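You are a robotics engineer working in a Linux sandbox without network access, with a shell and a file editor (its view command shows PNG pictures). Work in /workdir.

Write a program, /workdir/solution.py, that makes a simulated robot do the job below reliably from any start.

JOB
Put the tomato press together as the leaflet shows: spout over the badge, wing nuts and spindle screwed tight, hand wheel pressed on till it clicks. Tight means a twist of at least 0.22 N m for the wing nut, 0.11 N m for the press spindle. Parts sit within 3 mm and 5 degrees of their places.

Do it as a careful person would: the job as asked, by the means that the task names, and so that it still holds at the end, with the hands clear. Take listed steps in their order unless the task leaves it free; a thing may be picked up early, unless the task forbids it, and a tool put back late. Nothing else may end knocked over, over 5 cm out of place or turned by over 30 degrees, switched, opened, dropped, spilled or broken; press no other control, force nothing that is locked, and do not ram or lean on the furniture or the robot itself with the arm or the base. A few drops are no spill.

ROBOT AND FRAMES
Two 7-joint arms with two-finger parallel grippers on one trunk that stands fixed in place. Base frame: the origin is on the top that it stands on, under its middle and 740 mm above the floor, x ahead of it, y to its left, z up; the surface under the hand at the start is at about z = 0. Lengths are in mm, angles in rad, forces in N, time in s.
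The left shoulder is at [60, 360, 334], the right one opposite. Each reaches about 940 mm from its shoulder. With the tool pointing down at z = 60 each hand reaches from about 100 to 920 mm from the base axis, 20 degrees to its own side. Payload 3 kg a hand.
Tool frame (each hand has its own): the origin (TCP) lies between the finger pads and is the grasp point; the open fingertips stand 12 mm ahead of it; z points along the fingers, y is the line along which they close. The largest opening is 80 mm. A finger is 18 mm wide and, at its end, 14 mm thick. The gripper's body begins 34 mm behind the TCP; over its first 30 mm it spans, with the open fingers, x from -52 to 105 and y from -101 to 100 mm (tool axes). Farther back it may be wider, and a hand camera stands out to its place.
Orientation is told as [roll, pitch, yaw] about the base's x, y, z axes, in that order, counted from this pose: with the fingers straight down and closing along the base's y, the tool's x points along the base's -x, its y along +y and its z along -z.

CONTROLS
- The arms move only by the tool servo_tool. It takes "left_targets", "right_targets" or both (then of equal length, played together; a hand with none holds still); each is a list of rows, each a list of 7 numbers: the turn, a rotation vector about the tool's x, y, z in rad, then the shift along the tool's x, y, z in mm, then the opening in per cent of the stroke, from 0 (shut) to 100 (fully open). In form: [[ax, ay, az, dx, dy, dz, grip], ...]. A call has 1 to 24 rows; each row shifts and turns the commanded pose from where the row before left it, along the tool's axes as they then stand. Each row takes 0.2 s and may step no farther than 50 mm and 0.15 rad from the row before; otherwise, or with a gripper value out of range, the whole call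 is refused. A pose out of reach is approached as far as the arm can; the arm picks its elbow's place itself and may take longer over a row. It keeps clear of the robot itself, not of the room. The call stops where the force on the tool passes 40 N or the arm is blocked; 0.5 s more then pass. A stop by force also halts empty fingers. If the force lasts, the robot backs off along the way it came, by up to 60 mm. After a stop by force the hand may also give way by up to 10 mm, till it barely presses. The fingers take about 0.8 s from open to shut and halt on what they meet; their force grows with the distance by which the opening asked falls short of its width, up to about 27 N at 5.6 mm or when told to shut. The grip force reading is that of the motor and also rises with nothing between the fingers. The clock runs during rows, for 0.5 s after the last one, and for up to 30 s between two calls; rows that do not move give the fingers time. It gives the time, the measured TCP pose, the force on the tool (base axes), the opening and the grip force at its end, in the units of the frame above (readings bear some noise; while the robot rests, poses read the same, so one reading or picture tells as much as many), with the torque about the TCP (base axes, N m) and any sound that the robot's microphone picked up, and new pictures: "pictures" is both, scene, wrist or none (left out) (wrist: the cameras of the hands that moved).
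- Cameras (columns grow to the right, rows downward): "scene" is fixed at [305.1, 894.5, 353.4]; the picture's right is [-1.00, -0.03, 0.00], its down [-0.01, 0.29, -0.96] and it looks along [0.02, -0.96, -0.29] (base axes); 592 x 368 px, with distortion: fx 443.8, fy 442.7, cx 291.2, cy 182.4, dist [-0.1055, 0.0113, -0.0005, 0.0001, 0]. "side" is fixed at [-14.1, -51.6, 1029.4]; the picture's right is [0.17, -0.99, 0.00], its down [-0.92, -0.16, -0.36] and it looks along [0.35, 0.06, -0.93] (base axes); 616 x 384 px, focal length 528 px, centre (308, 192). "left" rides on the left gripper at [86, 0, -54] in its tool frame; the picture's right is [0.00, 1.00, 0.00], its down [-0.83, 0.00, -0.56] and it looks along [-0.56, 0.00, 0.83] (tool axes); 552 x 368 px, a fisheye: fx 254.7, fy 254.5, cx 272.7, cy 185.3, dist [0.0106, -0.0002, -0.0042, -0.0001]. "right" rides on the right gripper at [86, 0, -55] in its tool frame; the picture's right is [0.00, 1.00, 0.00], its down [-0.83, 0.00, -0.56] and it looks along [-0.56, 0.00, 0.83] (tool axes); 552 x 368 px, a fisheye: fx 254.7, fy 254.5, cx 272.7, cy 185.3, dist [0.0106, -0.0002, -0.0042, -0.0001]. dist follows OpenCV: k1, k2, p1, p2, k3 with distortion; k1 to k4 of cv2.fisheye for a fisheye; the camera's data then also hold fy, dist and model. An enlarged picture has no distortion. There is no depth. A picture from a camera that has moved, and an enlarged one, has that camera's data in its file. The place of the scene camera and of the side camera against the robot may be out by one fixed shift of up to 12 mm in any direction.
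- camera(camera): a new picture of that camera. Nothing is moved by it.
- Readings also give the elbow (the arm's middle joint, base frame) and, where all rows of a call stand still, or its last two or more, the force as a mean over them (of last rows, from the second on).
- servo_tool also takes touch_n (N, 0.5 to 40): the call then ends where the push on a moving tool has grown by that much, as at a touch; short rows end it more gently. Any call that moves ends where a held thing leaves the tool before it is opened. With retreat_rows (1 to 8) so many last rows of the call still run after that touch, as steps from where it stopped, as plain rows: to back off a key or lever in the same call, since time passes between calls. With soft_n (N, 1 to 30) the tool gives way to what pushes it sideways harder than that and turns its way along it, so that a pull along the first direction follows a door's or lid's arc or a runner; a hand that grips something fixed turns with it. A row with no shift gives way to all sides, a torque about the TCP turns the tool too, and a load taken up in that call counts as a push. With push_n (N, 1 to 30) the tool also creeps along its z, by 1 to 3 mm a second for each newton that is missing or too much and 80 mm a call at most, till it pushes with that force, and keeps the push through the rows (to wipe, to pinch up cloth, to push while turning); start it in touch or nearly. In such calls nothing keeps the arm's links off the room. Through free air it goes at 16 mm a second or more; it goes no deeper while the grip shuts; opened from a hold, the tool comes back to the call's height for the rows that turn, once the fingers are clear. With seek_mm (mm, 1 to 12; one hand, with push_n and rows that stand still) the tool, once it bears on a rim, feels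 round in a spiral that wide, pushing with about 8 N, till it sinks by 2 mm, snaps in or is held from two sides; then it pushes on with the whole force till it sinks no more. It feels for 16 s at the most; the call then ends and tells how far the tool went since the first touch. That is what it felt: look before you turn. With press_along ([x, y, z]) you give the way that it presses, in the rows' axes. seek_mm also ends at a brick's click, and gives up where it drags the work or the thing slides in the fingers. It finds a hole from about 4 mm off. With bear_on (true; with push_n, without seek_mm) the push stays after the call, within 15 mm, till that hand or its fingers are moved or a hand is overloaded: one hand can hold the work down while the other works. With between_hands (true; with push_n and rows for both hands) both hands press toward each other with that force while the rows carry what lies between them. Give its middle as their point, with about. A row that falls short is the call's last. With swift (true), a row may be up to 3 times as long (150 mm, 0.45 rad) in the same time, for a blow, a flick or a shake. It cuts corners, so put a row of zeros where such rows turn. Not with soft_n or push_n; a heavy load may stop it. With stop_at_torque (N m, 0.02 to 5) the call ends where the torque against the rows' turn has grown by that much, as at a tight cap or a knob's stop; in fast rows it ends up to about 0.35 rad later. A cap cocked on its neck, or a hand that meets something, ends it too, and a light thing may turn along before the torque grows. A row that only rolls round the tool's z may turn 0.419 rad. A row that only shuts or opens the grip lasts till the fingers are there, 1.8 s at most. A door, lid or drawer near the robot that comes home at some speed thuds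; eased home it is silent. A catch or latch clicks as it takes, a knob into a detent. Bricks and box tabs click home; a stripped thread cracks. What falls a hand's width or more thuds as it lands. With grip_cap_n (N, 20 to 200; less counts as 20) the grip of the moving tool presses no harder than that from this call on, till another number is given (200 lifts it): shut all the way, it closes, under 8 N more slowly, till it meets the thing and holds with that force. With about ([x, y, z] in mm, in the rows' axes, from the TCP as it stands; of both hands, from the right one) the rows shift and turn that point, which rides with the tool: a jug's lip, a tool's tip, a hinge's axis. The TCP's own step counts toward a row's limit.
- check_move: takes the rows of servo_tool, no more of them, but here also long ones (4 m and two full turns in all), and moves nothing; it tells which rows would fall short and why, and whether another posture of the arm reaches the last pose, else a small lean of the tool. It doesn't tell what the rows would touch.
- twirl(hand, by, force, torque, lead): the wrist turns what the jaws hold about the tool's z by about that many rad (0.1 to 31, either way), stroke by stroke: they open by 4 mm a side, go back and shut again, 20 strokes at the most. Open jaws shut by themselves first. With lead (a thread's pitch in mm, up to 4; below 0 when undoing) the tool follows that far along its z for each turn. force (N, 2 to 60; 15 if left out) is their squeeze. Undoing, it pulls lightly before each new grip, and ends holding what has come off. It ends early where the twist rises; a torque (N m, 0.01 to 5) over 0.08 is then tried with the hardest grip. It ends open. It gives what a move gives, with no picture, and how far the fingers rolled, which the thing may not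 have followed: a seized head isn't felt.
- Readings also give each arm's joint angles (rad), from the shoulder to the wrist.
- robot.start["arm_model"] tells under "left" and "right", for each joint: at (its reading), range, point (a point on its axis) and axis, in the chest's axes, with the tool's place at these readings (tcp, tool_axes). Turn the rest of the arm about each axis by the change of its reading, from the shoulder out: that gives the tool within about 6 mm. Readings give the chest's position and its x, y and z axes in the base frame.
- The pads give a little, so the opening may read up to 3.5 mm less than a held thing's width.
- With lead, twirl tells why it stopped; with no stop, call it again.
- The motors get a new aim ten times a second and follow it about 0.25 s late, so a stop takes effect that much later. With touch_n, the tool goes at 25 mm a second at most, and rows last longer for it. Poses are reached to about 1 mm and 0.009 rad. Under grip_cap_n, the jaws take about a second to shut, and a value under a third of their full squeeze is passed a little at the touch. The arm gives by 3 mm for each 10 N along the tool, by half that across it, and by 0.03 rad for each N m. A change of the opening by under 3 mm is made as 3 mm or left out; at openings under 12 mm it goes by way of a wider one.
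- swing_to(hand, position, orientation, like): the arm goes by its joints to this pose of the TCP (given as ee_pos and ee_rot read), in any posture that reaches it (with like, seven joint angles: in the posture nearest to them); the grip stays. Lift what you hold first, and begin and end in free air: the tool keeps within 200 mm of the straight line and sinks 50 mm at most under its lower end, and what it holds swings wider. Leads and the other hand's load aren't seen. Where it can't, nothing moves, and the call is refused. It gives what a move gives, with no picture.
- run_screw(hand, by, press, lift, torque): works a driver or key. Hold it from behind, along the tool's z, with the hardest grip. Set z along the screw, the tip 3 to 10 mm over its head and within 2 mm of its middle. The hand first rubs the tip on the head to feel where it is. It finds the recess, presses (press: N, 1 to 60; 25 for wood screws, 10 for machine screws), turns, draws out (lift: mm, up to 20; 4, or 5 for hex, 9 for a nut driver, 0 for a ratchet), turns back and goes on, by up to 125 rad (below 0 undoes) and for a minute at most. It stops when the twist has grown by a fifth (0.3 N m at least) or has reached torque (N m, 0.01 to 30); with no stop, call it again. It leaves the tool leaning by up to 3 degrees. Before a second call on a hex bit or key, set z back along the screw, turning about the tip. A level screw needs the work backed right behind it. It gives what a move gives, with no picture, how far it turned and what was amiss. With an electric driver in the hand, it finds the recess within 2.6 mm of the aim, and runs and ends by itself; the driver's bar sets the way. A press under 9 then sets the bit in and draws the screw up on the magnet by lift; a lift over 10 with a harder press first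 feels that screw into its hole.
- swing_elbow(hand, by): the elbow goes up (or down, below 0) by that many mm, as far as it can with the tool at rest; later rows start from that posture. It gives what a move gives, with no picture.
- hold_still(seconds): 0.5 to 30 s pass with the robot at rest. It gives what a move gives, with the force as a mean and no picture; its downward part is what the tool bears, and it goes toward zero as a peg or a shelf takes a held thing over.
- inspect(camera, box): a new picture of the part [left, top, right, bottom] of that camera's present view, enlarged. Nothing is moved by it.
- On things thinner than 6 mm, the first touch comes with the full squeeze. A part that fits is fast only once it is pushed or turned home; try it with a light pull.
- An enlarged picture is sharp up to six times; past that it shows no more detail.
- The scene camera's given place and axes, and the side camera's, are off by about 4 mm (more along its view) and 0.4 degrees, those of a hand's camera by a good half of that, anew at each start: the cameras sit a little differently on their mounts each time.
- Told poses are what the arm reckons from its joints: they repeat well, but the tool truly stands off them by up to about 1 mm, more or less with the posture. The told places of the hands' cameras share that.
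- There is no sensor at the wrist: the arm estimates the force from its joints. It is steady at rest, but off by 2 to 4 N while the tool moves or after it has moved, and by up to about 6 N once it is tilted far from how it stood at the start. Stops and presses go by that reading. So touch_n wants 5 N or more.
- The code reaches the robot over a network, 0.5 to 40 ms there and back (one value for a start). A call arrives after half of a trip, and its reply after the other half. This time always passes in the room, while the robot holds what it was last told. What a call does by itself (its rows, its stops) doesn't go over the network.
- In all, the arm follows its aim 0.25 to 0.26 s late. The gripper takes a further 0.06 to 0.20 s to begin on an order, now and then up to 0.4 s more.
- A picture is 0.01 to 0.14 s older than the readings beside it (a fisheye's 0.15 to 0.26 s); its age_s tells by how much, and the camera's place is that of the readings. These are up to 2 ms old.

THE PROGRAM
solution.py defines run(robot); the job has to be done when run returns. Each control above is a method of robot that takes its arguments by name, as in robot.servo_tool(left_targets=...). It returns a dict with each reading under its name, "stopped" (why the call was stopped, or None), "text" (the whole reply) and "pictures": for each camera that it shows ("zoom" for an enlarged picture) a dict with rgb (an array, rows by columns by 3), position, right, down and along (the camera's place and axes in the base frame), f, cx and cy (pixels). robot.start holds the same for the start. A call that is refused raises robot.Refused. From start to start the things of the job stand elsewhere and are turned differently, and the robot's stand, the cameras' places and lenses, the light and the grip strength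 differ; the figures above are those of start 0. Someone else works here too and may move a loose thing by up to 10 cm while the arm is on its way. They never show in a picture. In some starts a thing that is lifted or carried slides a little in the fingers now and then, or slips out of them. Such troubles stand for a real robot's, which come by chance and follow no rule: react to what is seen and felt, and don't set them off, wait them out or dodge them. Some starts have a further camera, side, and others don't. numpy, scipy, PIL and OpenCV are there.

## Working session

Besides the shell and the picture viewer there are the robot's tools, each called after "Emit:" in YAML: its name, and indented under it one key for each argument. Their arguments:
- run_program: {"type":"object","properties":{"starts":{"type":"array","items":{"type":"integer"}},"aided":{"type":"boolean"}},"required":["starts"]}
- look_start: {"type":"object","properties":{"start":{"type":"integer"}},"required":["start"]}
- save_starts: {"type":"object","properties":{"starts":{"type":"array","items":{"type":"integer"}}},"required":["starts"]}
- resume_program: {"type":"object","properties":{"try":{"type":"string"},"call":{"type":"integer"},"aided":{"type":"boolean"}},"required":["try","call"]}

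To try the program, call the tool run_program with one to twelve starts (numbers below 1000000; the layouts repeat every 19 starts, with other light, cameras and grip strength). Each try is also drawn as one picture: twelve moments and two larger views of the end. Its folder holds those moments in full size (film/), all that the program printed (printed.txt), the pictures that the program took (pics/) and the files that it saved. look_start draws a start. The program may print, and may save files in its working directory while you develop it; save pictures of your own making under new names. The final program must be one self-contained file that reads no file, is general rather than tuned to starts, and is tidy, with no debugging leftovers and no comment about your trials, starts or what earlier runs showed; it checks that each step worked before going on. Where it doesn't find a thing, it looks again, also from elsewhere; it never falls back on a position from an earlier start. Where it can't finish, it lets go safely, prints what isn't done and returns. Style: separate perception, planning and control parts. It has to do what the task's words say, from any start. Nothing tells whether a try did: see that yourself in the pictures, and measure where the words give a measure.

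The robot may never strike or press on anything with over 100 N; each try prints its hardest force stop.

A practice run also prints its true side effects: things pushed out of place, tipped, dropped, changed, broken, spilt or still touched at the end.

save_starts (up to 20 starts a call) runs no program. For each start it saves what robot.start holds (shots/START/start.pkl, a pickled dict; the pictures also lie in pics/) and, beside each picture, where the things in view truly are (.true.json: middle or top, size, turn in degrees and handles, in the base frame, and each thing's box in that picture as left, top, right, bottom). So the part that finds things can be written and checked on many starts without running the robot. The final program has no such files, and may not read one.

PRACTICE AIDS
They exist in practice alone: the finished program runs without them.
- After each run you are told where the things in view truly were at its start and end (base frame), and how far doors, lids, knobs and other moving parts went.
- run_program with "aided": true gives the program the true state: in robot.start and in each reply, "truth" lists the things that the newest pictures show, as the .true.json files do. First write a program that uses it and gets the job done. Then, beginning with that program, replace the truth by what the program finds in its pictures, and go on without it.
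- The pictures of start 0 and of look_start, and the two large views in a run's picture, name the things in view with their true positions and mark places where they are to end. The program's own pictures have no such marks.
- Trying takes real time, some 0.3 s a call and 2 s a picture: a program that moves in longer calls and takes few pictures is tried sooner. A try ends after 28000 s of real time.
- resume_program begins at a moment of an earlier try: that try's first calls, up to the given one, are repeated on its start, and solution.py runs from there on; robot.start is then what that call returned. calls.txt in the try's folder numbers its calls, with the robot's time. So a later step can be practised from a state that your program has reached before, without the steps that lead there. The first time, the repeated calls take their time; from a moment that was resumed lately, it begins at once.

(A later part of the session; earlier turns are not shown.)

```bash
cd /workdir && cat src/a_geometry.py src/b_parts.py
```

```text
import copy
import functools
import itertools
import math
from typing import NamedTuple

import cv2
import numpy as np
from scipy.spatial.transform import Rotation


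# ======================================================================================
# Geometry: rigid transforms (4 x 4 matrices, mm) and simple solids
# ======================================================================================

UP = np.array([0.0, 0.0, 1.0])


def shift(x=0.0, y=0.0, z=0.0):
    pose = np.eye(4)
    pose[:3, 3] = x, y, z
    return pose


def turn(vector):
    pose = np.eye(4)
    pose[:3, :3] = cv2.Rodrigues(np.asarray(vector, float))[0]
    return pose


def rot_x(angle):
    return turn([angle, 0.0, 0.0])


def rot_y(angle):
    return turn([0.0, angle, 0.0])


def rot_z(angle):
    return turn([0.0, 0.0, angle])


def inverse(pose):
    return np.linalg.inv(pose)


def apply(pose, points):
    return np.asarray(points, float) @ pose[:3, :3].T + pose[:3, 3]


def moved(pose, offset):
    """The pose shifted along the base axes."""
    return shift(*offset) @ pose


def placed(pose, position):
    """The same orientation at another position."""
    return moved(pose, np.asarray(position, float) - pose[:3, 3])


def unit(vectors):
    vectors = np.asarray(vectors, float)
    return vectors / np.maximum(np.linalg.norm(vectors, axis=-1, keepdims=True), 1e-9)


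def rotation_vector(pose):
    return Rotation.from_matrix(pose[:3, :3]).as_rotvec()


def turn_between(start, end):
    """The shortest turn that takes one direction into another."""
    axis = np.cross(start, end)
    if np.linalg.norm(axis) < 1e-9:
        return np.eye(4) if np.dot(start, end) > 0 else rot_x(math.pi)
    return turn(unit(axis) * math.atan2(np.linalg.norm(axis), np.dot(start, end)))


def tilt_of(pose):
    return math.acos(np.clip(pose[2, 2], -1.0, 1.0))


def yaw_of(pose):
    return math.atan2(pose[1, 0], pose[0, 0])


def upright(pose, height=0.0, direction=UP):
    """The pose with its z axis turned into a direction, about the point at this height on that axis."""
    turned = turn_between(pose[:3, 2], direction) @ pose
    return moved(turned, apply(pose - turned, (0, 0, height)))


def wrap(angle, period=2 * math.pi):
    return (angle + period / 2) % period - period / 2


def angle_between(first, second):
    """The turn from one pose to another."""
    return np.linalg.norm(rotation_vector(inverse(first) @ second))


def distance_between(first, second):
    return np.linalg.norm(first[:3, 3] - second[:3, 3])


def circle_of(count):
    return np.arange(count) * 2 * math.pi / count


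def spaced(start, end, step):
    """Points from start to end, both included, at most one step apart."""
    length = np.linalg.norm(np.subtract(end, start))
    return np.linspace(start, end, int(math.ceil(length / step)) + 1)


def blend(start, end, share):
    """The pose that lies a share of the straight way from start to end."""
    part_turn = turn(rotation_vector(inverse(start) @ end) * share)
    return placed(start @ part_turn, start[:3, 3] + share * (end[:3, 3] - start[:3, 3]))


class Round:
    """A solid of revolution about z. Its outer and inner profiles list (radius, height), going up."""

    def __init__(self, outer, inner=(), frame=None):
        self.outer, self.inner = np.array(outer, float), np.array(inner, float).reshape(-1, 2)
        self.frame = np.eye(4) if frame is None else frame

    def contains(self, points, inset):
        r, z = np.hypot(points[..., 0], points[..., 1]), points[..., 2]
        inside = r < np.interp(z, self.outer[:, 1], self.outer[:, 0], left=-np.inf, right=-np.inf) - inset
        if len(self.inner):
            inside &= r > np.interp(z, self.inner[:, 1], self.inner[:, 0], left=-np.inf, right=-np.inf) + inset
        return inside

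    def surface(self, step):
        low, high = self.outer[[0, -1], 1]
        ends = [(np.interp(z, self.inner[:, 1], self.inner[:, 0], left=0, right=0) if len(self.inner) else 0, z)
                for z in (low, high)]
        profile = [ends[0], *self.outer, ends[1]]
        points = []
        for r, z in np.concatenate([spaced(a, b, step)[:-1] for a, b in zip(profile, profile[1:])] + [ends[1:]]):
            angles = circle_of(max(1, int(math.ceil(2 * math.pi * r / step))))
            points.append(np.c_[r * np.cos(angles), r * np.sin(angles), np.full(len(angles), z)])
        return np.concatenate(points)

    def edges(self, eye, step):
        """Points and tangents of the rims and of the outlines as seen from the eye."""
        points, tangents = [], []
        for r, z in np.r_[self.outer, self.inner]:
            angles = circle_of(max(8, int(2 * math.pi * r / step)))
            c, s, zero = np.cos(angles), np.sin(angles), np.zeros(len(angles))
            points.append(np.c_[r * c, r * s, zero + z])
            tangents.append(np.c_[-s, c, zero])
        reach = math.hypot(eye[0], eye[1])
        for (r0, z0), (r1, z1) in zip(self.outer, self.outer[1:]):
            level_radius = r0 + (r1 - r0) * (eye[2] - z0) / max(z1 - z0, 1e-6)
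            for side in (-1, 1) if reach > abs(level_radius) and z1 - z0 > step else ():
                angle = math.atan2(eye[1], eye[0]) + side * math.acos(level_radius / reach)
                line = spaced(*[[r * math.cos(angle), r * math.sin(angle), z] for r, z in ((r0, z0), (r1, z1))], step)
                points.append((line[1:] + line[:-1]) / 2)
                tangents.append(np.tile(unit(line[1] - line[0]), (len(line) - 1, 1)))
        return np.concatenate(points), np.concatenate(tangents)


def cylinder(radius, low, high, bore=0.0, frame=None):
    return Round([(radius, low), (radius, high)], [(bore, low), (bore, high)] if bore else (), frame)


class Prism:
    """A convex polygon (counter-clockwise) drawn out along z."""

    def __init__(self, outline, low, high, frame=None):
        self.outline, self.low, self.high = np.array(outline, float), low, high
        self.frame = np.eye(4) if frame is None else frame
        self.sides = list(zip(self.outline, np.roll(self.outline, -1, axis=0)))
        self.normals = unit([[b[1] - a[1], a[0] - b[0]] for a, b in self.sides])
        self.offsets = (self.normals * self.outline).sum(1)

    def contains(self, points, inset):
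        z = points[..., 2]
        within = (points[..., :2] @ self.normals.T < self.offsets - inset).all(-1)
        return within & (z > self.low + inset) & (z < self.high - inset)

    def surface(self, step):
        border = np.concatenate([spaced(a, b, step)[:-1] for a, b in self.sides])
        points = [np.c_[border, np.full(len(border), z)] for z in spaced(self.low, self.high, step)]
        axes = [spaced(a, b, step) for a, b in zip(self.outline.min(0), self.outline.max(0))]
        grid = np.stack(np.meshgrid(*axes), -1).reshape(-1, 2)
        grid = grid[(grid @ self.normals.T < self.offsets - 0.1).all(-1)]
        points += [np.c_[grid, np.full(len(grid), z)] for z in (self.low, self.high)]
        return np.concatenate(points)

    def edges(self, eye, step):
        lines = [([*a, z], [*b, z]) for a, b in self.sides for z in (self.low, self.high)]
        lines += [([*a, self.low], [*a, self.high]) for a in self.outline]
        points, tangents = [], []
        for a, b in lines:
            line = spaced(a, b, step)
            points.append((line[1:] + line[:-1]) / 2)
            tangents.append(np.tile(unit(line[1] - line[0]), (len(line) - 1, 1)))
        return np.concatenate(points), np.concatenate(tangents)


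def box(x0, x1, y0, y1, low, high, frame=None):
    return Prism([(x0, y0), (x1, y0), (x1, y1), (x0, y1)], low, high, frame)


def profile_xz(outline, half_width):
    """A prism whose outline is given in the x-z plane."""
    return Prism(outline, -half_width, half_width, rot_x(math.pi / 2))


class Shape:
    """A union of solids."""

    def __init__(self, *solids):
        self.solids = solids
        self._surfaces = {}
        points = self.surface(6.0)
        self.low, self.high = points.min(0), points.max(0)
        self.middle = (self.low + self.high) / 2
        self.reach = np.linalg.norm(points - self.middle, axis=1).max()

    def surface(self, step):
        if step not in self._surfaces:
            self._surfaces[step] = np.concatenate([apply(s.frame, s.surface(step)) for s in self.solids])
        return self._surfaces[step]

    def contains(self, points, inset=0.0):
        near = ((points > self.low - 1) & (points < self.high + 1)).all(-1)
        chosen = points[near]
        inside = np.zeros(len(chosen), bool)
        for solid in self.solids:
            inside |= solid.contains(apply(inverse(solid.frame), chosen), inset)
        near[near] = inside
        return near

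    def edges(self, eye, step):
        points, tangents = [], []
        for solid in self.solids:
            p, t = solid.edges(apply(inverse(solid.frame), eye), step)
            points.append(apply(solid.frame, p))
            tangents.append(t @ solid.frame[:3, :3].T)
        return np.concatenate(points), np.concatenate(tangents)


def joined(pieces):
    """One shape out of several, each at its pose."""
    solids = []
    for shape, pose in pieces:
        for solid in map(copy.copy, shape.solids):
            solid.frame = pose @ solid.frame
            solids.append(solid)
    return Shape(*solids)


# ======================================================================================
# The parts of the press. Each has its origin at the middle of its underside, z up.
# ======================================================================================

COLUMN_X = 82.0
BOARD_TOP, BASE_TOP, WASHER_PEG_TOP = 8.0, 18.0, 16.0
TUBE, SLEEVE_PEGS, WASHER_PEGS = shift(20, -12), (shift(20, 100), shift(20, 45)), (shift(-70, 105), shift(-70, 55))
WING = [(6.5, 3), (14, 4.7), (20.6, 12), (20.3, 17.5), (18, 20.5), (13, 20.4), (6.5, 10.5)]

SPOUT = cylinder(5, 59, 84, frame=shift(z=9) @ rot_x(math.pi / 2))
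BADGE = box(-36, 36, -70, -67, 3, 15)
SPINDLE_TUBE = cylinder(9.4, BOARD_TOP, 42, bore=6.8, frame=TUBE)

SHAPES = {
    "base": Shape(
        box(-99, 99, -67, 67, 1, 17), BADGE,
        *[Round([(3.85, 17), (4, 153.6), (2.9, 156)], frame=shift(x)) for x in (-COLUMN_X, COLUMN_X)],
        *[Round([(5.3, 18), (5.3, 22), (2, 28)], frame=shift(x, y)) for x in (-46.7, 46.7) for y in (-46.7, 46.7)]),
    "basin": Shape(
        Round([(60, 0), (60, 26)], [(57.5, 4), (57.5, 26)]), Round([(5, 4), (5, 12.7), (3.7, 14)]), SPOUT),
    "disc": Shape(
        Round([(43.5, 0.3), (43.5, 7), (11.8, 7), (11.8, 22)], [(6, 0), (6, 22)]),
        Round([(41.4, 8)], [(39.2, 8)])),
    "drum": Shape(cylinder(48, 0, 66, bore=45.3)),
    "plate": Shape(Round([(43.5, 0), (43.5, 6), (11.9, 6), (11.9, 56), (4, 56), (4, 62.8), (2.8, 64)])),
    "button": Shape(Round([(12, 0.2), (12, 8.8), (12, 13), (11, 14)], [(5.3, 0), (4.7, 0.8), (4.7, 9)])),
    "sleeve": Shape(Round([(10, 0), (10, 110)], [(5.6, 0), (4.5, 1), (4.5, 109), (5.6, 110)])),
    "crossbar": Shape(box(-100, 100, -16, 16, 0, 16), Round([(13.9, 16), (13.9, 24)], [(6.6, 16), (6.6, 23), (7.6, 24)]),
                      *[Round([(4.8, 16)], frame=shift(x)) for x in (-COLUMN_X, COLUMN_X)]),
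    "washer": Shape(Round([(10.45, 0), (10.95, 0.5), (10.95, 2.5), (10.45, 3)],
                          [(5.1, 0), (4.5, 0.6), (4.5, 2.4), (5.1, 3)])),
    "nut": Shape(Round([(8, 0.3), (8, 10.8)], [(5.2, 0), (4.3, 0.9), (4.3, 10.1), (5.2, 11)]),
                 *[Prism(WING, -2, 2, rot_z(a) @ rot_x(math.pi / 2)) for a in (0, math.pi)]),
    "spindle": Shape(Round([(3.8, 0), (6, 2.4), (6, 32), (11.8, 32), (11.8, 53.6), (5, 54), (5, 64), (4.2, 65)])),
    "wheel": Shape(Round([(12.7, 0), (12.7, 15.2), (28, 15.2), (28, 25.1)], [(5.2, 0), (5.2, 10)])),
    "drying board": Shape(box(-138, 138, -148, 148, 0, BOARD_TOP)),
    "peg board": Shape(
        box(-119, 119, -129, 129, 0, BOARD_TOP), SPINDLE_TUBE,
        *[cylinder(3.5, BOARD_TOP, 40, frame=peg) for peg in SLEEVE_PEGS],
        *[Round([(7, BOARD_TOP), (7, WASHER_PEG_TOP), (3.1, WASHER_PEG_TOP), (3.1, 20)], frame=peg) for peg in WASHER_PEGS]),
    "leaflet": Shape(Prism([(-97, 0), (97, 0), (97, 268), (48, 268)], -210, 210, rot_x(math.pi / 2))),
}


class Body:
    """A part at a pose."""

    def __init__(self, kind, pose):
        self.kind, self.shape, self.pose = kind, SHAPES[kind], pose
        self.seat = np.eye(4)    # its pose on the base, once it is built in
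        self.snug = False        # whether it has been spun down its thread to a stop
        self.fumbles = 0         # how often the fingers have closed on it poorly

    @property
    def middle(self):
        return apply(self.pose, self.shape.middle)

    @property
    def upright_pose(self):
        return upright(self.pose, 0.7 * self.shape.high[2])

    def surface(self, step):
        return apply(self.pose, self.shape.surface(step))

    def covers(self, points, inset=0.0):
        """Which points lie over or under the body, if it stands upright."""
        local = apply(inverse(self.pose), points)[..., :2]
        return ((local > self.shape.low[:2] + inset) & (local < self.shape.high[:2] - inset)).all(-1)


class Thread(NamedTuple):
    pitch: float
    tight: float     # the twist (N m) from which on it counts as tight
    snug: float      # the twist up to which the fingertips can spin it


class Fit(NamedTuple):
    """How a part goes onto another one."""

    kind: str
    mate: str
    seat: tuple               # its place in the mate's frame
    entry: float              # how far above its seat it first meets anything
    drop: float = 0.0         # how far above its seat it may be let go
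    guide: str = None         # the part, itself loose on its seat, that it has to pass on its way down
    stand_off: float = 0.0    # how far above its seat it comes to rest until it is screwed or pressed home
    thread: Thread = None


COLUMNS = (COLUMN_X, -COLUMN_X)
LEAFLET_STEPS = [
    Fit("basin", "base", (0, 0, 18), 8),
    Fit("disc", "basin", (0, 0, 4), 10),
    Fit("drum", "base", (0, 0, 22), 7, guide="disc"),
    Fit("plate", "base", (0, 0, 44), 44, guide="drum"),
    Fit("button", "plate", (0, 0, 56), 8, drop=4),
    *[Fit("sleeve", "base", (x, 0, 18), 138, drop=8) for x in COLUMNS],
    Fit("crossbar", "base", (0, 0, 128), 28),
    *[Fit("washer", "base", (x, 0, 144), 12, drop=5) for x in COLUMNS],
    *[Fit("nut", "base", (x, 0, 147), 9, stand_off=7.6, thread=Thread(1.25, 0.22, 0.15)) for x in COLUMNS],
    Fit("spindle", "crossbar", (0, 0, -8), 32, stand_off=21.0, thread=Thread(3.0, 0.11, 0.3)),
    Fit("wheel", "spindle", (0, 0, 54), 11, stand_off=2.0),
]


def look_alikes(kind, pose, count=24):
    """The poses at which a part of this kind fills the same space."""
    if kind in ("base", "basin"):
        return [pose]
    if kind in ("crossbar", "nut"):
        return [pose, pose @ rot_z(math.pi)]
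    poses = [pose]
    if kind in ("sleeve", "washer", "drum") and pose[2, 2] < 0.5:
        poses.append(pose @ shift(z=SHAPES[kind].high[2]) @ rot_x(math.pi))
    if tilt_of(pose) > 0.1:
        poses = [p @ rot_z(math.atan2(p[2, 1], p[2, 0])) for p in poses]
    return [p @ rot_z(a) for p in poses for a in circle_of(count)]


def nearest_alike(kind, pose, reference):
    return max(look_alikes(kind, pose, 180), key=lambda alike: (alike[:3, :3] * reference[:3, :3]).sum())
```

```bash
cd /workdir && cat src/c_robot.py src/e_planning.py
```

```text
# ======================================================================================
# Robot model: arm kinematics and the space that arm and hand take up
# ======================================================================================

SIDES = ("left", "right")
TOOL_DOWN = np.diag([-1.0, 1.0, -1.0, 1.0])
FULL_GAP = 80.0
FINGER_TIP = 12.0
CAMERA_MOUNT = shift(86.0, 0.0, -54.0) @ rot_y(-0.5986) @ rot_z(math.pi / 2)

HAND = Shape(
    profile_xz([(-21, -34), (-32, -100), (32, -100), (21, -34)], 104),
    box(-36, 36, -104, 104, -150, -100),
    box(-52, -25, -25, 25, -98, -56),
    cylinder(47, -150, -100),
    box(-16, 16, -16, 16, -30, 1, CAMERA_MOUNT),
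    profile_xz([(28, -104), (90, -76), (84, -64), (28, -88)], 7),
)
FINGER = Shape(
    box(-9, 9, 0, 14, -8, FINGER_TIP),
    Prism([(2, -8), (15, -34), (27, -34), (14, -8)], -10.5, 10.5,
          np.array([[0.0, 0, 1, 0], [1, 0, 0, 0], [0, 1, 0, 0], [0, 0, 0, 1]])),
)
PALM = box(-24, 24, -70, 70, -36, -32).surface(5.0)


def finger_frames(gap):
    return [shift(y=gap / 2), rot_z(math.pi) @ shift(y=gap / 2)]


def pose_from_reading(position, angles):
    pose = shift(*position)
    pose[:3, :3] = Rotation.from_euler("xyz", angles).as_matrix()
    return pose @ TOOL_DOWN


def angles_of(pose):
    return Rotation.from_matrix((pose @ TOOL_DOWN)[:3, :3]).as_euler("xyz")


class Kinematics:
    """One seven-joint arm. Joint vectors are in the convention of the readings."""

    LINKS = [(0, 0, 0), (0, 0, -1), (0, 316, 1), (82.5, 0, 1), (-82.5, 384, -1), (0, 0, 1), (88, 0, 1)]
    TOOL_LENGTH = 207.0
    BALL_RADIUS = 62.0
    # Balls that cover the links: (frame, x, y, z); frame 7 is the tool's.
    BALLS = np.array([
        (1, 0, 0, -65), (1, 0, 0, 65), (1, 0, -80, 0), (1, 0, -160, 0),
        (2, 0, 0, -80), (2, 40, 25, -35), (3, 0, 0, -52), (3, 0, 0, 52), (3, -45, 45, 25),
        (4, 0, 0, -270), (4, 0, 15, -200), (4, 0, 50, -130), (4, 0, 62, -60), (4, 0, 68, 0),
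        (5, 0, 0, 0), (5, 88, 18, 0), (7, 0, 0, -150),
    ], float)
    HAND_BALLS = np.array([(0, y, z) for y in (-72, -25, 25, 72) for z in (-66, -115)]
                          + [(85, 0, -70), (0, -28, -12), (0, 28, -12)], float)
    HAND_BALL_RADIUS = 38.0

    def __init__(self, side, start):
        model = start["arm_model"][side]
        self.side = side
        self.shoulder = np.array(model["point"][0]) + start["chest position"]
        self.limits = np.array(model["range"])
        mirror = -1.0 if side == "left" else 1.0
        self.signs = np.array([mirror, 1, mirror, -1, mirror, -1, mirror])
        self.offsets = np.array([0, 0, 0, 0, 0, math.pi, mirror * math.pi / 4])
        self.stroke_start = self.limits[6].mean() - mirror * math.pi / 2
        self.shunned = []    # postures that the robot has refused
        self.random = np.random.default_rng(0)
        self.owners = self.BALLS[:, 0].astype(int)
        self.centres = self.BALLS[:, 1:].copy()
        self.centres[np.isin(self.owners, (2, 4)), 1] *= mirror
        self.centres[self.owners == 3, 2] *= mirror
        self.flange = shift(z=self.TOOL_LENGTH) @ rot_z(math.pi - mirror * math.pi / 4)

    def frames(self, joints):
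        """The seven joint frames and the tool's, for n joint vectors: n x 8 x 4 x 4."""
        angles = np.atleast_2d(joints) * self.signs + self.offsets
        frame, frames = shift(*self.shoulder), []
        for (a, d, quarter), angle in zip(self.LINKS, angles.T):
            spin = np.tile(np.eye(4), (len(angle), 1, 1))
            spin[:, 0, 0] = spin[:, 1, 1] = np.cos(angle)
            spin[:, 1, 0], spin[:, 0, 1] = np.sin(angle), -np.sin(angle)
            frame = frame @ (shift(x=a) @ rot_x(quarter * math.pi / 2) @ shift(z=d)) @ spin
            frames.append(frame)
        return np.stack(frames + [frame @ self.flange], 1)

    def tool(self, joints):
        return self.frames(joints)[0, 7]

    def balls(self, frames):
        """Centres of the arm's balls and of the hand's."""
        owner = frames[:, self.owners]
        arm = np.einsum("nkij,kj->nki", owner[..., :3, :3], self.centres) + owner[..., :3, 3]
        hand = self.HAND_BALLS @ frames[:, 7, :3, :3].transpose(0, 2, 1) + frames[:, 7, None, :3, 3]
        return arm, hand

    def slack(self, joints):
        """How far the joint nearest to its limit is from it."""
        return np.minimum(joints - self.limits[:, 0], self.limits[:, 1] - joints).min(-1)

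    def postures(self, poses, samples=81):
        """All postures for the tool poses, sampled over the last joint: (pose index, joints)."""
        wrist_frames = np.asarray(poses) @ inverse(self.flange)
        index = np.repeat(np.arange(len(wrist_frames)), samples)
        q7 = np.tile(np.linspace(-2.8, 2.8, samples), len(wrist_frames))
        frame = wrist_frames[index]
        x6 = frame[:, :3, 0] * np.cos(q7)[:, None] - frame[:, :3, 1] * np.sin(q7)[:, None]
        y6 = -frame[:, :3, 2]
        span = frame[:, :3, 3] - 88 * x6 - self.shoulder
        a, b = 316 * 384 - 82.5 ** 2, -82.5 * 700
        with np.errstate(invalid="ignore"):
            cosine = ((span ** 2).sum(1) - 2 * 82.5 ** 2 - 316 ** 2 - 384 ** 2) / 2 / math.hypot(a, b)
            q4 = math.atan2(b, a) - np.arccos(cosine)
            c4, s4 = np.cos(q4)[:, None], np.sin(q4)[:, None]
            across, along = 82.5 * c4 + 316 * s4 - 82.5, 316 * c4 - 82.5 * s4 + 384
            u, v = (span * x6).sum(1), (span * y6).sum(1)
            spread = np.arccos(along[:, 0] / np.hypot(u, v))
        found = []
        for branch in (-1, 1):
            q6 = (np.arctan2(u, v) + branch * spread) % (2 * math.pi)
            c6, s6 = np.cos(q6)[:, None], np.sin(q6)[:, None]
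            z5, x5 = s6 * x6 + c6 * y6, c6 * x6 - s6 * y6
            x4 = (span - along * z5) / across
            q5 = np.arctan2((x4 * np.cross(x6, y6)).sum(1), (x4 * x5).sum(1))
            x3, z3 = c4 * x4 - s4 * z5, s4 * x4 + c4 * z5
            for lean in (-1, 1):
                q2 = lean * np.arccos(np.clip(z3[:, 2], -1, 1))
                q1 = np.arctan2(lean * z3[:, 1], lean * z3[:, 0])
                c1, s1 = np.cos(q1), np.sin(q1)
                q3 = np.arctan2(x3[:, 1] * c1 - x3[:, 0] * s1,
                                (x3[:, 0] * c1 + x3[:, 1] * s1) * np.cos(q2) - x3[:, 2] * np.sin(q2))
                found.append(np.stack([q1, q2, q3, q4, q5, q6, q7], 1))
        joints = (np.concatenate(found) - self.offsets) * self.signs
        valid = self.slack(joints) > 0.03
        return np.tile(index, 4)[valid], joints[valid]

    def follow(self, joints, pose):
        """The posture for the pose that is reached from the given one with least motion."""
        joints = np.array(joints, float)
        for _ in range(12):
            frames = self.frames(joints)[0]
            tool = frames[7]
            error = np.r_[(pose[:3, 3] - tool[:3, 3]) / 300, rotation_vector(pose @ inverse(tool))]
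            if np.abs(error).max() < 3e-4:
                return joints
            axes = frames[:7, :3, 2] * self.signs[:, None]
            jacobian = np.c_[np.cross(axes, tool[:3, 3] - frames[:7, :3, 3]) / 300, axes].T
            joints += jacobian.T @ np.linalg.solve(jacobian @ jacobian.T + 1e-4 * np.eye(6), error)
        return None


# ======================================================================================
# Planning: free space, postures and paths
# ======================================================================================

TRUNK = Shape(cylinder(60, 0, 80), box(-40, 90, -26, 26, 0, 125))
MAST, MAST_RADIUS = (-45.0, 0.0), 30.0
SHELF_DEPTH, SHELF_UNDERSIDE = 260.0, 725.0
SHOULDER, PEDESTAL_RADIUS = (60.0, 360.0), 76.0

# Postures in which an arm waits: the usual one, and another for when the press stands close to its shoulder.
PARKINGS = {"left": np.array([[-0.6, -0.75, 0, 2.35, 0, 1.54, 0], [-1.9, -0.35, 0, 2.35, 0, 2.0, 0]]),
            "right": np.array([[0.0, -0.75, 0, 2.35, 0, 1.54, 0], [-0.4, -0.75, 0, 2.35, 0, 1.54, 0]])}


def parking_for(arm, scene):
    """The waiting posture that leaves the other hand room to turn above the press's columns."""
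    options = PARKINGS[arm.side]
    if not scene.built:
        return options[0]
    above = apply(scene.built[0].pose, [(x, 0, z) for x in COLUMNS for z in (250, 330, 400)])
    room = nearest(arm.balls(arm.frames(options))[0], above)
    return options[np.argmax(np.minimum(room, 190.0))]


class HeightMap:
    """The height of everything that stands on the table, seen from above."""

    CORNER, SIZE, CELL = np.array([-150.0, -750.0]), np.array([960.0, 1620.0]), 1.5
    BLOCK = 8

    def __init__(self, bodies):
        self.heights = np.zeros((self.SIZE / self.CELL).astype(int), np.float32)
        for points in [TRUNK.surface(4.0)] + [b.surface(4.0 if b.shape.reach > 200 else 1.4) for b in bodies]:
            np.maximum.at(self.heights, self.cells(points, self.CELL, self.heights), points[:, 2])
        self._grown = {}

    def raised(self, height, nearest_x):
        """The map as if things of this height stood everywhere beyond the given x."""
        result, first = copy.copy(self), int((nearest_x - self.CORNER[0]) / self.CELL)
        result.heights, result._grown = self.heights.copy(), {}
        result.heights[first:] = np.maximum(self.heights[first:], height)
        return result

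    def cells(self, points, size, grid):
        index = ((points[..., :2] - self.CORNER) / size).astype(np.int32)
        return np.clip(index[..., 0], 0, grid.shape[0] - 1), np.clip(index[..., 1], 0, grid.shape[1] - 1)

    def height(self, points, margin):
        """The greatest height within the margin around each point."""
        if margin not in self._grown:
            width = 2 * int(round(margin / self.CELL)) + 1
            disc = cv2.getStructuringElement(cv2.MORPH_ELLIPSE, (width, width))
            self._grown[margin] = cv2.dilate(self.heights, disc)
        return self._grown[margin][self.cells(points, self.CELL, self.heights)]

    def ball_height(self, centres, radius):
        """The lowest height that a ball's centre may have at each place."""
        size = self.CELL * self.BLOCK
        if ("ball", radius) not in self._grown:
            rows, columns = self.heights.shape
            coarse = self.heights.reshape(rows // self.BLOCK, self.BLOCK, -1, self.BLOCK).max((1, 3))
            n = int(radius / size) + 1
            padded, grown = np.pad(coarse, n), np.zeros_like(coarse)
            for i, j in itertools.product(range(-n, n + 1), repeat=2):
                gap = max(0.0, math.hypot(i, j) - 0.7) * size
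                if gap < radius:
                    window = padded[n + i:n + i + len(coarse), n + j:n + j + coarse.shape[1]]
                    grown = np.maximum(grown, window + math.sqrt(radius ** 2 - gap ** 2))
            self._grown["ball", radius] = grown
        grown = self._grown["ball", radius]
        return grown[self.cells(centres, size, grown)]


def transform_all(poses, points):
    return points.astype(np.float32) @ poses[:, :3, :3].transpose(0, 2, 1).astype(np.float32) \
        + poses[:, None, :3, 3].astype(np.float32)


def nearest(first, second):
    """For each of n sets of points, the least distance to another set (or to its own n-th set)."""
    second = second[None] if second.ndim == 2 else second
    return np.sqrt(((first[:, :, None] - second[:, None]) ** 2).sum(-1).min((1, 2)))


def finger_points(gap, step):
    return np.concatenate([apply(frame, FINGER.surface(step)) for frame in finger_frames(gap)])


class FreeSpace:
    """What one arm may do while the other arm and all things stand still."""

    def __init__(self, heights, walls, arm, other_arm, other_joints):
        self.heights, self.arm = heights, arm
        self.front_wall, self.side_wall = walls
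        self.pedestals = np.array([arm.shoulder[:2], other_arm.shoulder[:2]])
        balls, hand = other_arm.balls(other_arm.frames(other_joints))
        self.other = np.concatenate([balls[0], hand[0]])

    def _above(self, points, margin, rise):
        return (points[..., 2] > self.heights.height(points, margin) + rise).all(1)

    def _from_walls(self, points):
        return np.minimum(self.front_wall - points[..., 0], points[..., 1] - self.side_wall).min(1)

    def _from_shelf(self, points):
        return np.hypot(np.maximum(0, self.front_wall - SHELF_DEPTH - points[..., 0]),
                        np.maximum(0, SHELF_UNDERSIDE - points[..., 2])).min(1)

    @staticmethod
    def _from_mast(points):
        return np.linalg.norm(points[..., :2] - MAST, axis=-1).min(1) - MAST_RADIUS

    def fingers_free(self, poses, gap, margin):
        return self._above(transform_all(poses, finger_points(gap, 3.0)), margin, 0.7)

    def body_free(self, poses, margin):
        """Whether the hand, apart from its fingers, fits at each pose."""
        free = np.ones(len(poses), bool)
        for step in (40.0, 18.0, 7.0):
            body = transform_all(poses[free], HAND.surface(step))
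            free[free] = self._above(body, margin + 4.0, margin + 1.0) & (self._from_walls(body) > 30)
        return free

    def hand_free(self, poses, gap, margin):
        """Whether the hand fits at each pose; the fingers may come nearer to things than its body."""
        poses = np.asarray(poses)
        free = self.fingers_free(poses, gap, margin)
        free[free] = self.body_free(poses[free], margin)
        return free

    def _room(self, frames):
        """The least room, beyond a basic allowance, between this arm and walls, shelf and robot."""
        balls, hand = self.arm.balls(frames)
        big, small = self.arm.BALL_RADIUS, self.arm.HAND_BALL_RADIUS
        room = [self._from_walls(balls[:, 2:]) - big - 12, self._from_walls(hand) - small - 12,
                self._from_shelf(balls) - big, self._from_shelf(hand) - small - 25,
                SHELF_UNDERSIDE - hand[..., 2].max(1) - small,
                self._from_mast(balls) - big, self._from_mast(hand) - small - 12,
                nearest(balls[:, 2:], self.other) - 2 * big - 34, nearest(hand, self.other) - big - small - 34,
                (nearest(balls[:, -6:], balls[:, :3]) - 2 * big + 8) / 2.5, nearest(hand, balls[:, :10]) - big - small - 5]
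        for points, radius in ((balls[:, 9:], big - 20), (hand, small - 10)):
            off_axis = np.linalg.norm(points[:, :, None, :2] - self.pedestals, axis=-1).min(-1)
            room.append(np.maximum(off_axis - PEDESTAL_RADIUS, points[..., 2] - 400).min(1) - radius)
        return np.min(room, axis=0)

    def _arm_above(self, frames, margin):
        outer = self.arm.balls(frames)[0][:, 2:-1]
        return (outer[..., 2] > self.heights.ball_height(outer, self.arm.BALL_RADIUS + margin)).all(1)

    def arm_free(self, joints, margin=12.0, room=None):
        joints = np.atleast_2d(joints)
        frames = self.arm.frames(joints)
        return self._arm_above(frames, margin) & (self.arm.slack(joints) > 0.02) \
            & (self._room(frames) > (margin if room is None else room))

    def hovers(self, tools, points, margin=12.0):
        """Whether the given points of hand and load are well above all things at each tool pose."""
        return self._above(transform_all(np.asarray(tools), points), margin + 10, margin + 6)

    def travel_free(self, joints, points, margin=12.0, room=None):
        joints = np.atleast_2d(joints)
        free = self.arm_free(joints, margin, room)
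        free[free] = self.hovers(self.arm.frames(joints[free])[:, 7], points, margin)
        return free

    def welcome(self, joints):
        """Whether postures are well away from those that the robot has refused, however the hand is rolled."""
        refused = np.reshape(self.arm.shunned, (-1, 7))
        return (np.linalg.norm((np.atleast_2d(joints)[:, None] - refused)[..., :6], axis=-1) > 0.25).all(1)

    def strain(self, joints):
        """A measure of how awkward postures are."""
        frames = self.arm.frames(joints)
        axes = frames[:, :7, :3, 2]
        jacobian = np.concatenate([np.cross(axes, frames[:, 7:, :3, 3] - frames[:, :7, :3, 3]) / 400, axes], 2)
        agility = np.linalg.svd(jacobian, compute_uv=False)[:, -1]
        near_limit = np.maximum(0, 0.4 - np.minimum(joints - self.arm.limits[:, 0], self.arm.limits[:, 1] - joints))
        return (12 * (near_limit ** 2).sum(1) + 12 * np.maximum(0, 0.22 - agility)
                + np.maximum(0, 600 - frames[:, 3, 2, 3]) / 150
                + np.maximum(0, 25 - self._room(frames)) / 15
                + 0.25 * (joints[:, [0, 2]] ** 2).sum(1) + 0.08 * joints[:, 4] ** 2)

    def best_postures(self, poses, near=None, wrist_room=False):
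        """For each pose the best free posture and its cost; the cost is infinite where there is none."""
        best, cost = np.zeros((len(poses), 7)), np.full(len(poses), np.inf)
        if len(poses):
            index, joints = self.arm.postures(poses)
            keep = (np.abs(joints[:, [0, 2, 4]]) < 2.2).all(1)
            keep[keep] = self.arm_free(joints[keep], 8.0, 5.0) & self.welcome(joints[keep])
            index, joints = index[keep], joints[keep]
            costs = self.strain(joints)
            if wrist_room:
                costs += 3.0 * np.abs(joints[:, 6] - self.arm.stroke_start)
            if near is not None:
                costs += 0.15 * np.linalg.norm(joints - near, axis=1)
            order = np.argsort(-costs)
            best[index[order]], cost[index[order]] = joints[order], costs[order]
        return best, cost

    def lookout(self, eye, aim, near, points):
        """A posture in which the hand's camera looks from about this place at the aim, or None."""
        poses, misses = [], []
        for offset in ((0, 0, 0), (0, 0, 40), (30, 0, 0), (-30, 0, 0), (0, 30, 0), (0, -30, 0)):
            camera = shift(*np.add(eye, offset))
            along = unit(aim - camera[:3, 3])
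            for sign in (1, -1):
                right = unit(np.cross(np.cross(along, (0, sign, 0)), along))
                camera[:3, :3] = np.c_[right, np.cross(along, right), along]
                poses.append(camera @ rot_x(-0.19) @ inverse(CAMERA_MOUNT))
                misses.append(np.linalg.norm(offset) / 40)
        joints, costs = self.best_postures(poses, near)
        order = [k for k in np.argsort(costs + misses) if costs[k] < np.inf]
        return next((joints[k] for k in order if self.travel_free(joints[k], points)[0]), None)

    def glide(self, joints, goal):
        """The posture after a straight move of the tool, or None if the arm is not free all the way."""
        start = self.arm.tool(joints)
        length = np.linalg.norm(goal[:3, 3] - start[:3, 3]) + 150 * np.linalg.norm(rotation_vector(inverse(start) @ goal))
        passed = [joints]
        for share in spaced(0.0, 1.0, 30 / max(length, 1.0))[1:]:
            passed.append(self.arm.follow(passed[-1], blend(start, goal, share)))
            if passed[-1] is None or np.abs(passed[-1] - passed[-2]).max() > 0.5:
                return None
        room = min(3.0, self._room(self.arm.frames(joints))[0] - 1)
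        return passed[-1] if self.arm_free(np.array(passed[1:]), 4.0, room).all() else None

    def way_free(self, joints, way, points):
        """Whether the tool may move straight from pose to pose, near to where it hovers."""
        for start, end in zip(way, way[1:]):
            if not self.hovers([blend(start, end, share) for share in np.linspace(0, 1, 9)[1:]], points, 2.0).all():
                return False
            joints = self.glide(joints, end)
            if joints is None:
                return False
        return True

    def rise_clear(self, joints, points, least):
        """The posture straight above this one from which the arm may travel, or None."""
        tool = self.arm.tool(joints)
        for lift in least + np.arange(0, 260, 20):
            raised = moved(tool, lift * UP)
            if self.hovers([raised], points, 13.0)[0]:
                hover = self.glide(joints, raised)
                if hover is None or self.travel_free(hover, points, room=-math.inf)[0]:
                    return hover
        return None

    def above(self, joints, points):
        """This posture if the arm may travel from it, else one straight above it, else None."""
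        return joints if self.travel_free(joints, points, 9.0, -math.inf)[0] else self.rise_clear(joints, points, 10)

    def _margin_at(self, joints, points):
        """The margin to things that a way from or to these postures can keep, or None."""
        return next((m for m in (7.0, 2.0, -3.0) if self.travel_free(joints, points, m, -math.inf).all()), None)

    def _line_free(self, start, end, points):
        steps = int(np.abs((end - start) * [1, 1, 1, 1, 0.6, 0.6, 0.3]).sum() / 0.04) + 2
        line = np.linspace(start, end, steps + 1)[1:-1]
        room = min(9.0, self._room(self.arm.frames([start, end])).min() - 1)
        margin = self._margin_at([start, end], points)
        if margin is None or self.welcome([start, end]).all() and not self.welcome(line).all():
            return False
        return all(self.travel_free(part, points, margin, room).all() for part in (line[::5], line))

    def path(self, start, goal, points):
        """Joint waypoints from start to goal (two random trees, then cut short), or None."""
        if self._margin_at([start, goal], points) is None:
            return None
        if self._line_free(start, goal, points):
            return [goal]
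        random, trees = self.arm.random, [[[start]], [[goal]]]
        for attempt in range(1500):
            branches = trees[attempt % 2]
            anchor = branches[random.integers(len(branches))][-1] if attempt % 3 == 2 else \
                start + random.uniform() * (goal - start)
            target = anchor + random.normal(0, random.uniform(0.15, min(0.3 + attempt / 100, 1.2)), 7)
            if not (self.travel_free(target, points)[0] and self.welcome(target)[0]):
                continue
            reached = []
            for tree in trees:
                for branch in sorted(tree, key=lambda b: np.linalg.norm(b[-1] - target) + 0.3 * len(b))[:2]:
                    if self._line_free(branch[-1], target, points):
                        reached.append(branch + [target])
                        tree.append(reached[-1])
                        break
            if len(reached) == 2:
                return self._shorten(reached[0] + reached[1][-2::-1], points, random)[1:]
        return None

    def _shorten(self, path, points, random):
        for _ in range(25):
            k = int(random.integers(1, len(path) - 1))
            if self._line_free(path[k - 1], path[k + 1], points):
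                path = path[:k] + path[k + 1:]
                if len(path) == 2:
                    break
                continue
            share = random.uniform(0.2, 0.8)
            between = path[k - 1] + share * (path[k + 1] - path[k - 1])
            nearer = path[k] + random.uniform(0.1, 0.5, 7) * (between - path[k])
            if self.travel_free(nearer, points, 9.0)[0] and self._line_free(path[k - 1], nearer, points) \
                    and self._line_free(nearer, path[k + 1], points):
                path[k] = nearer
        return path
```

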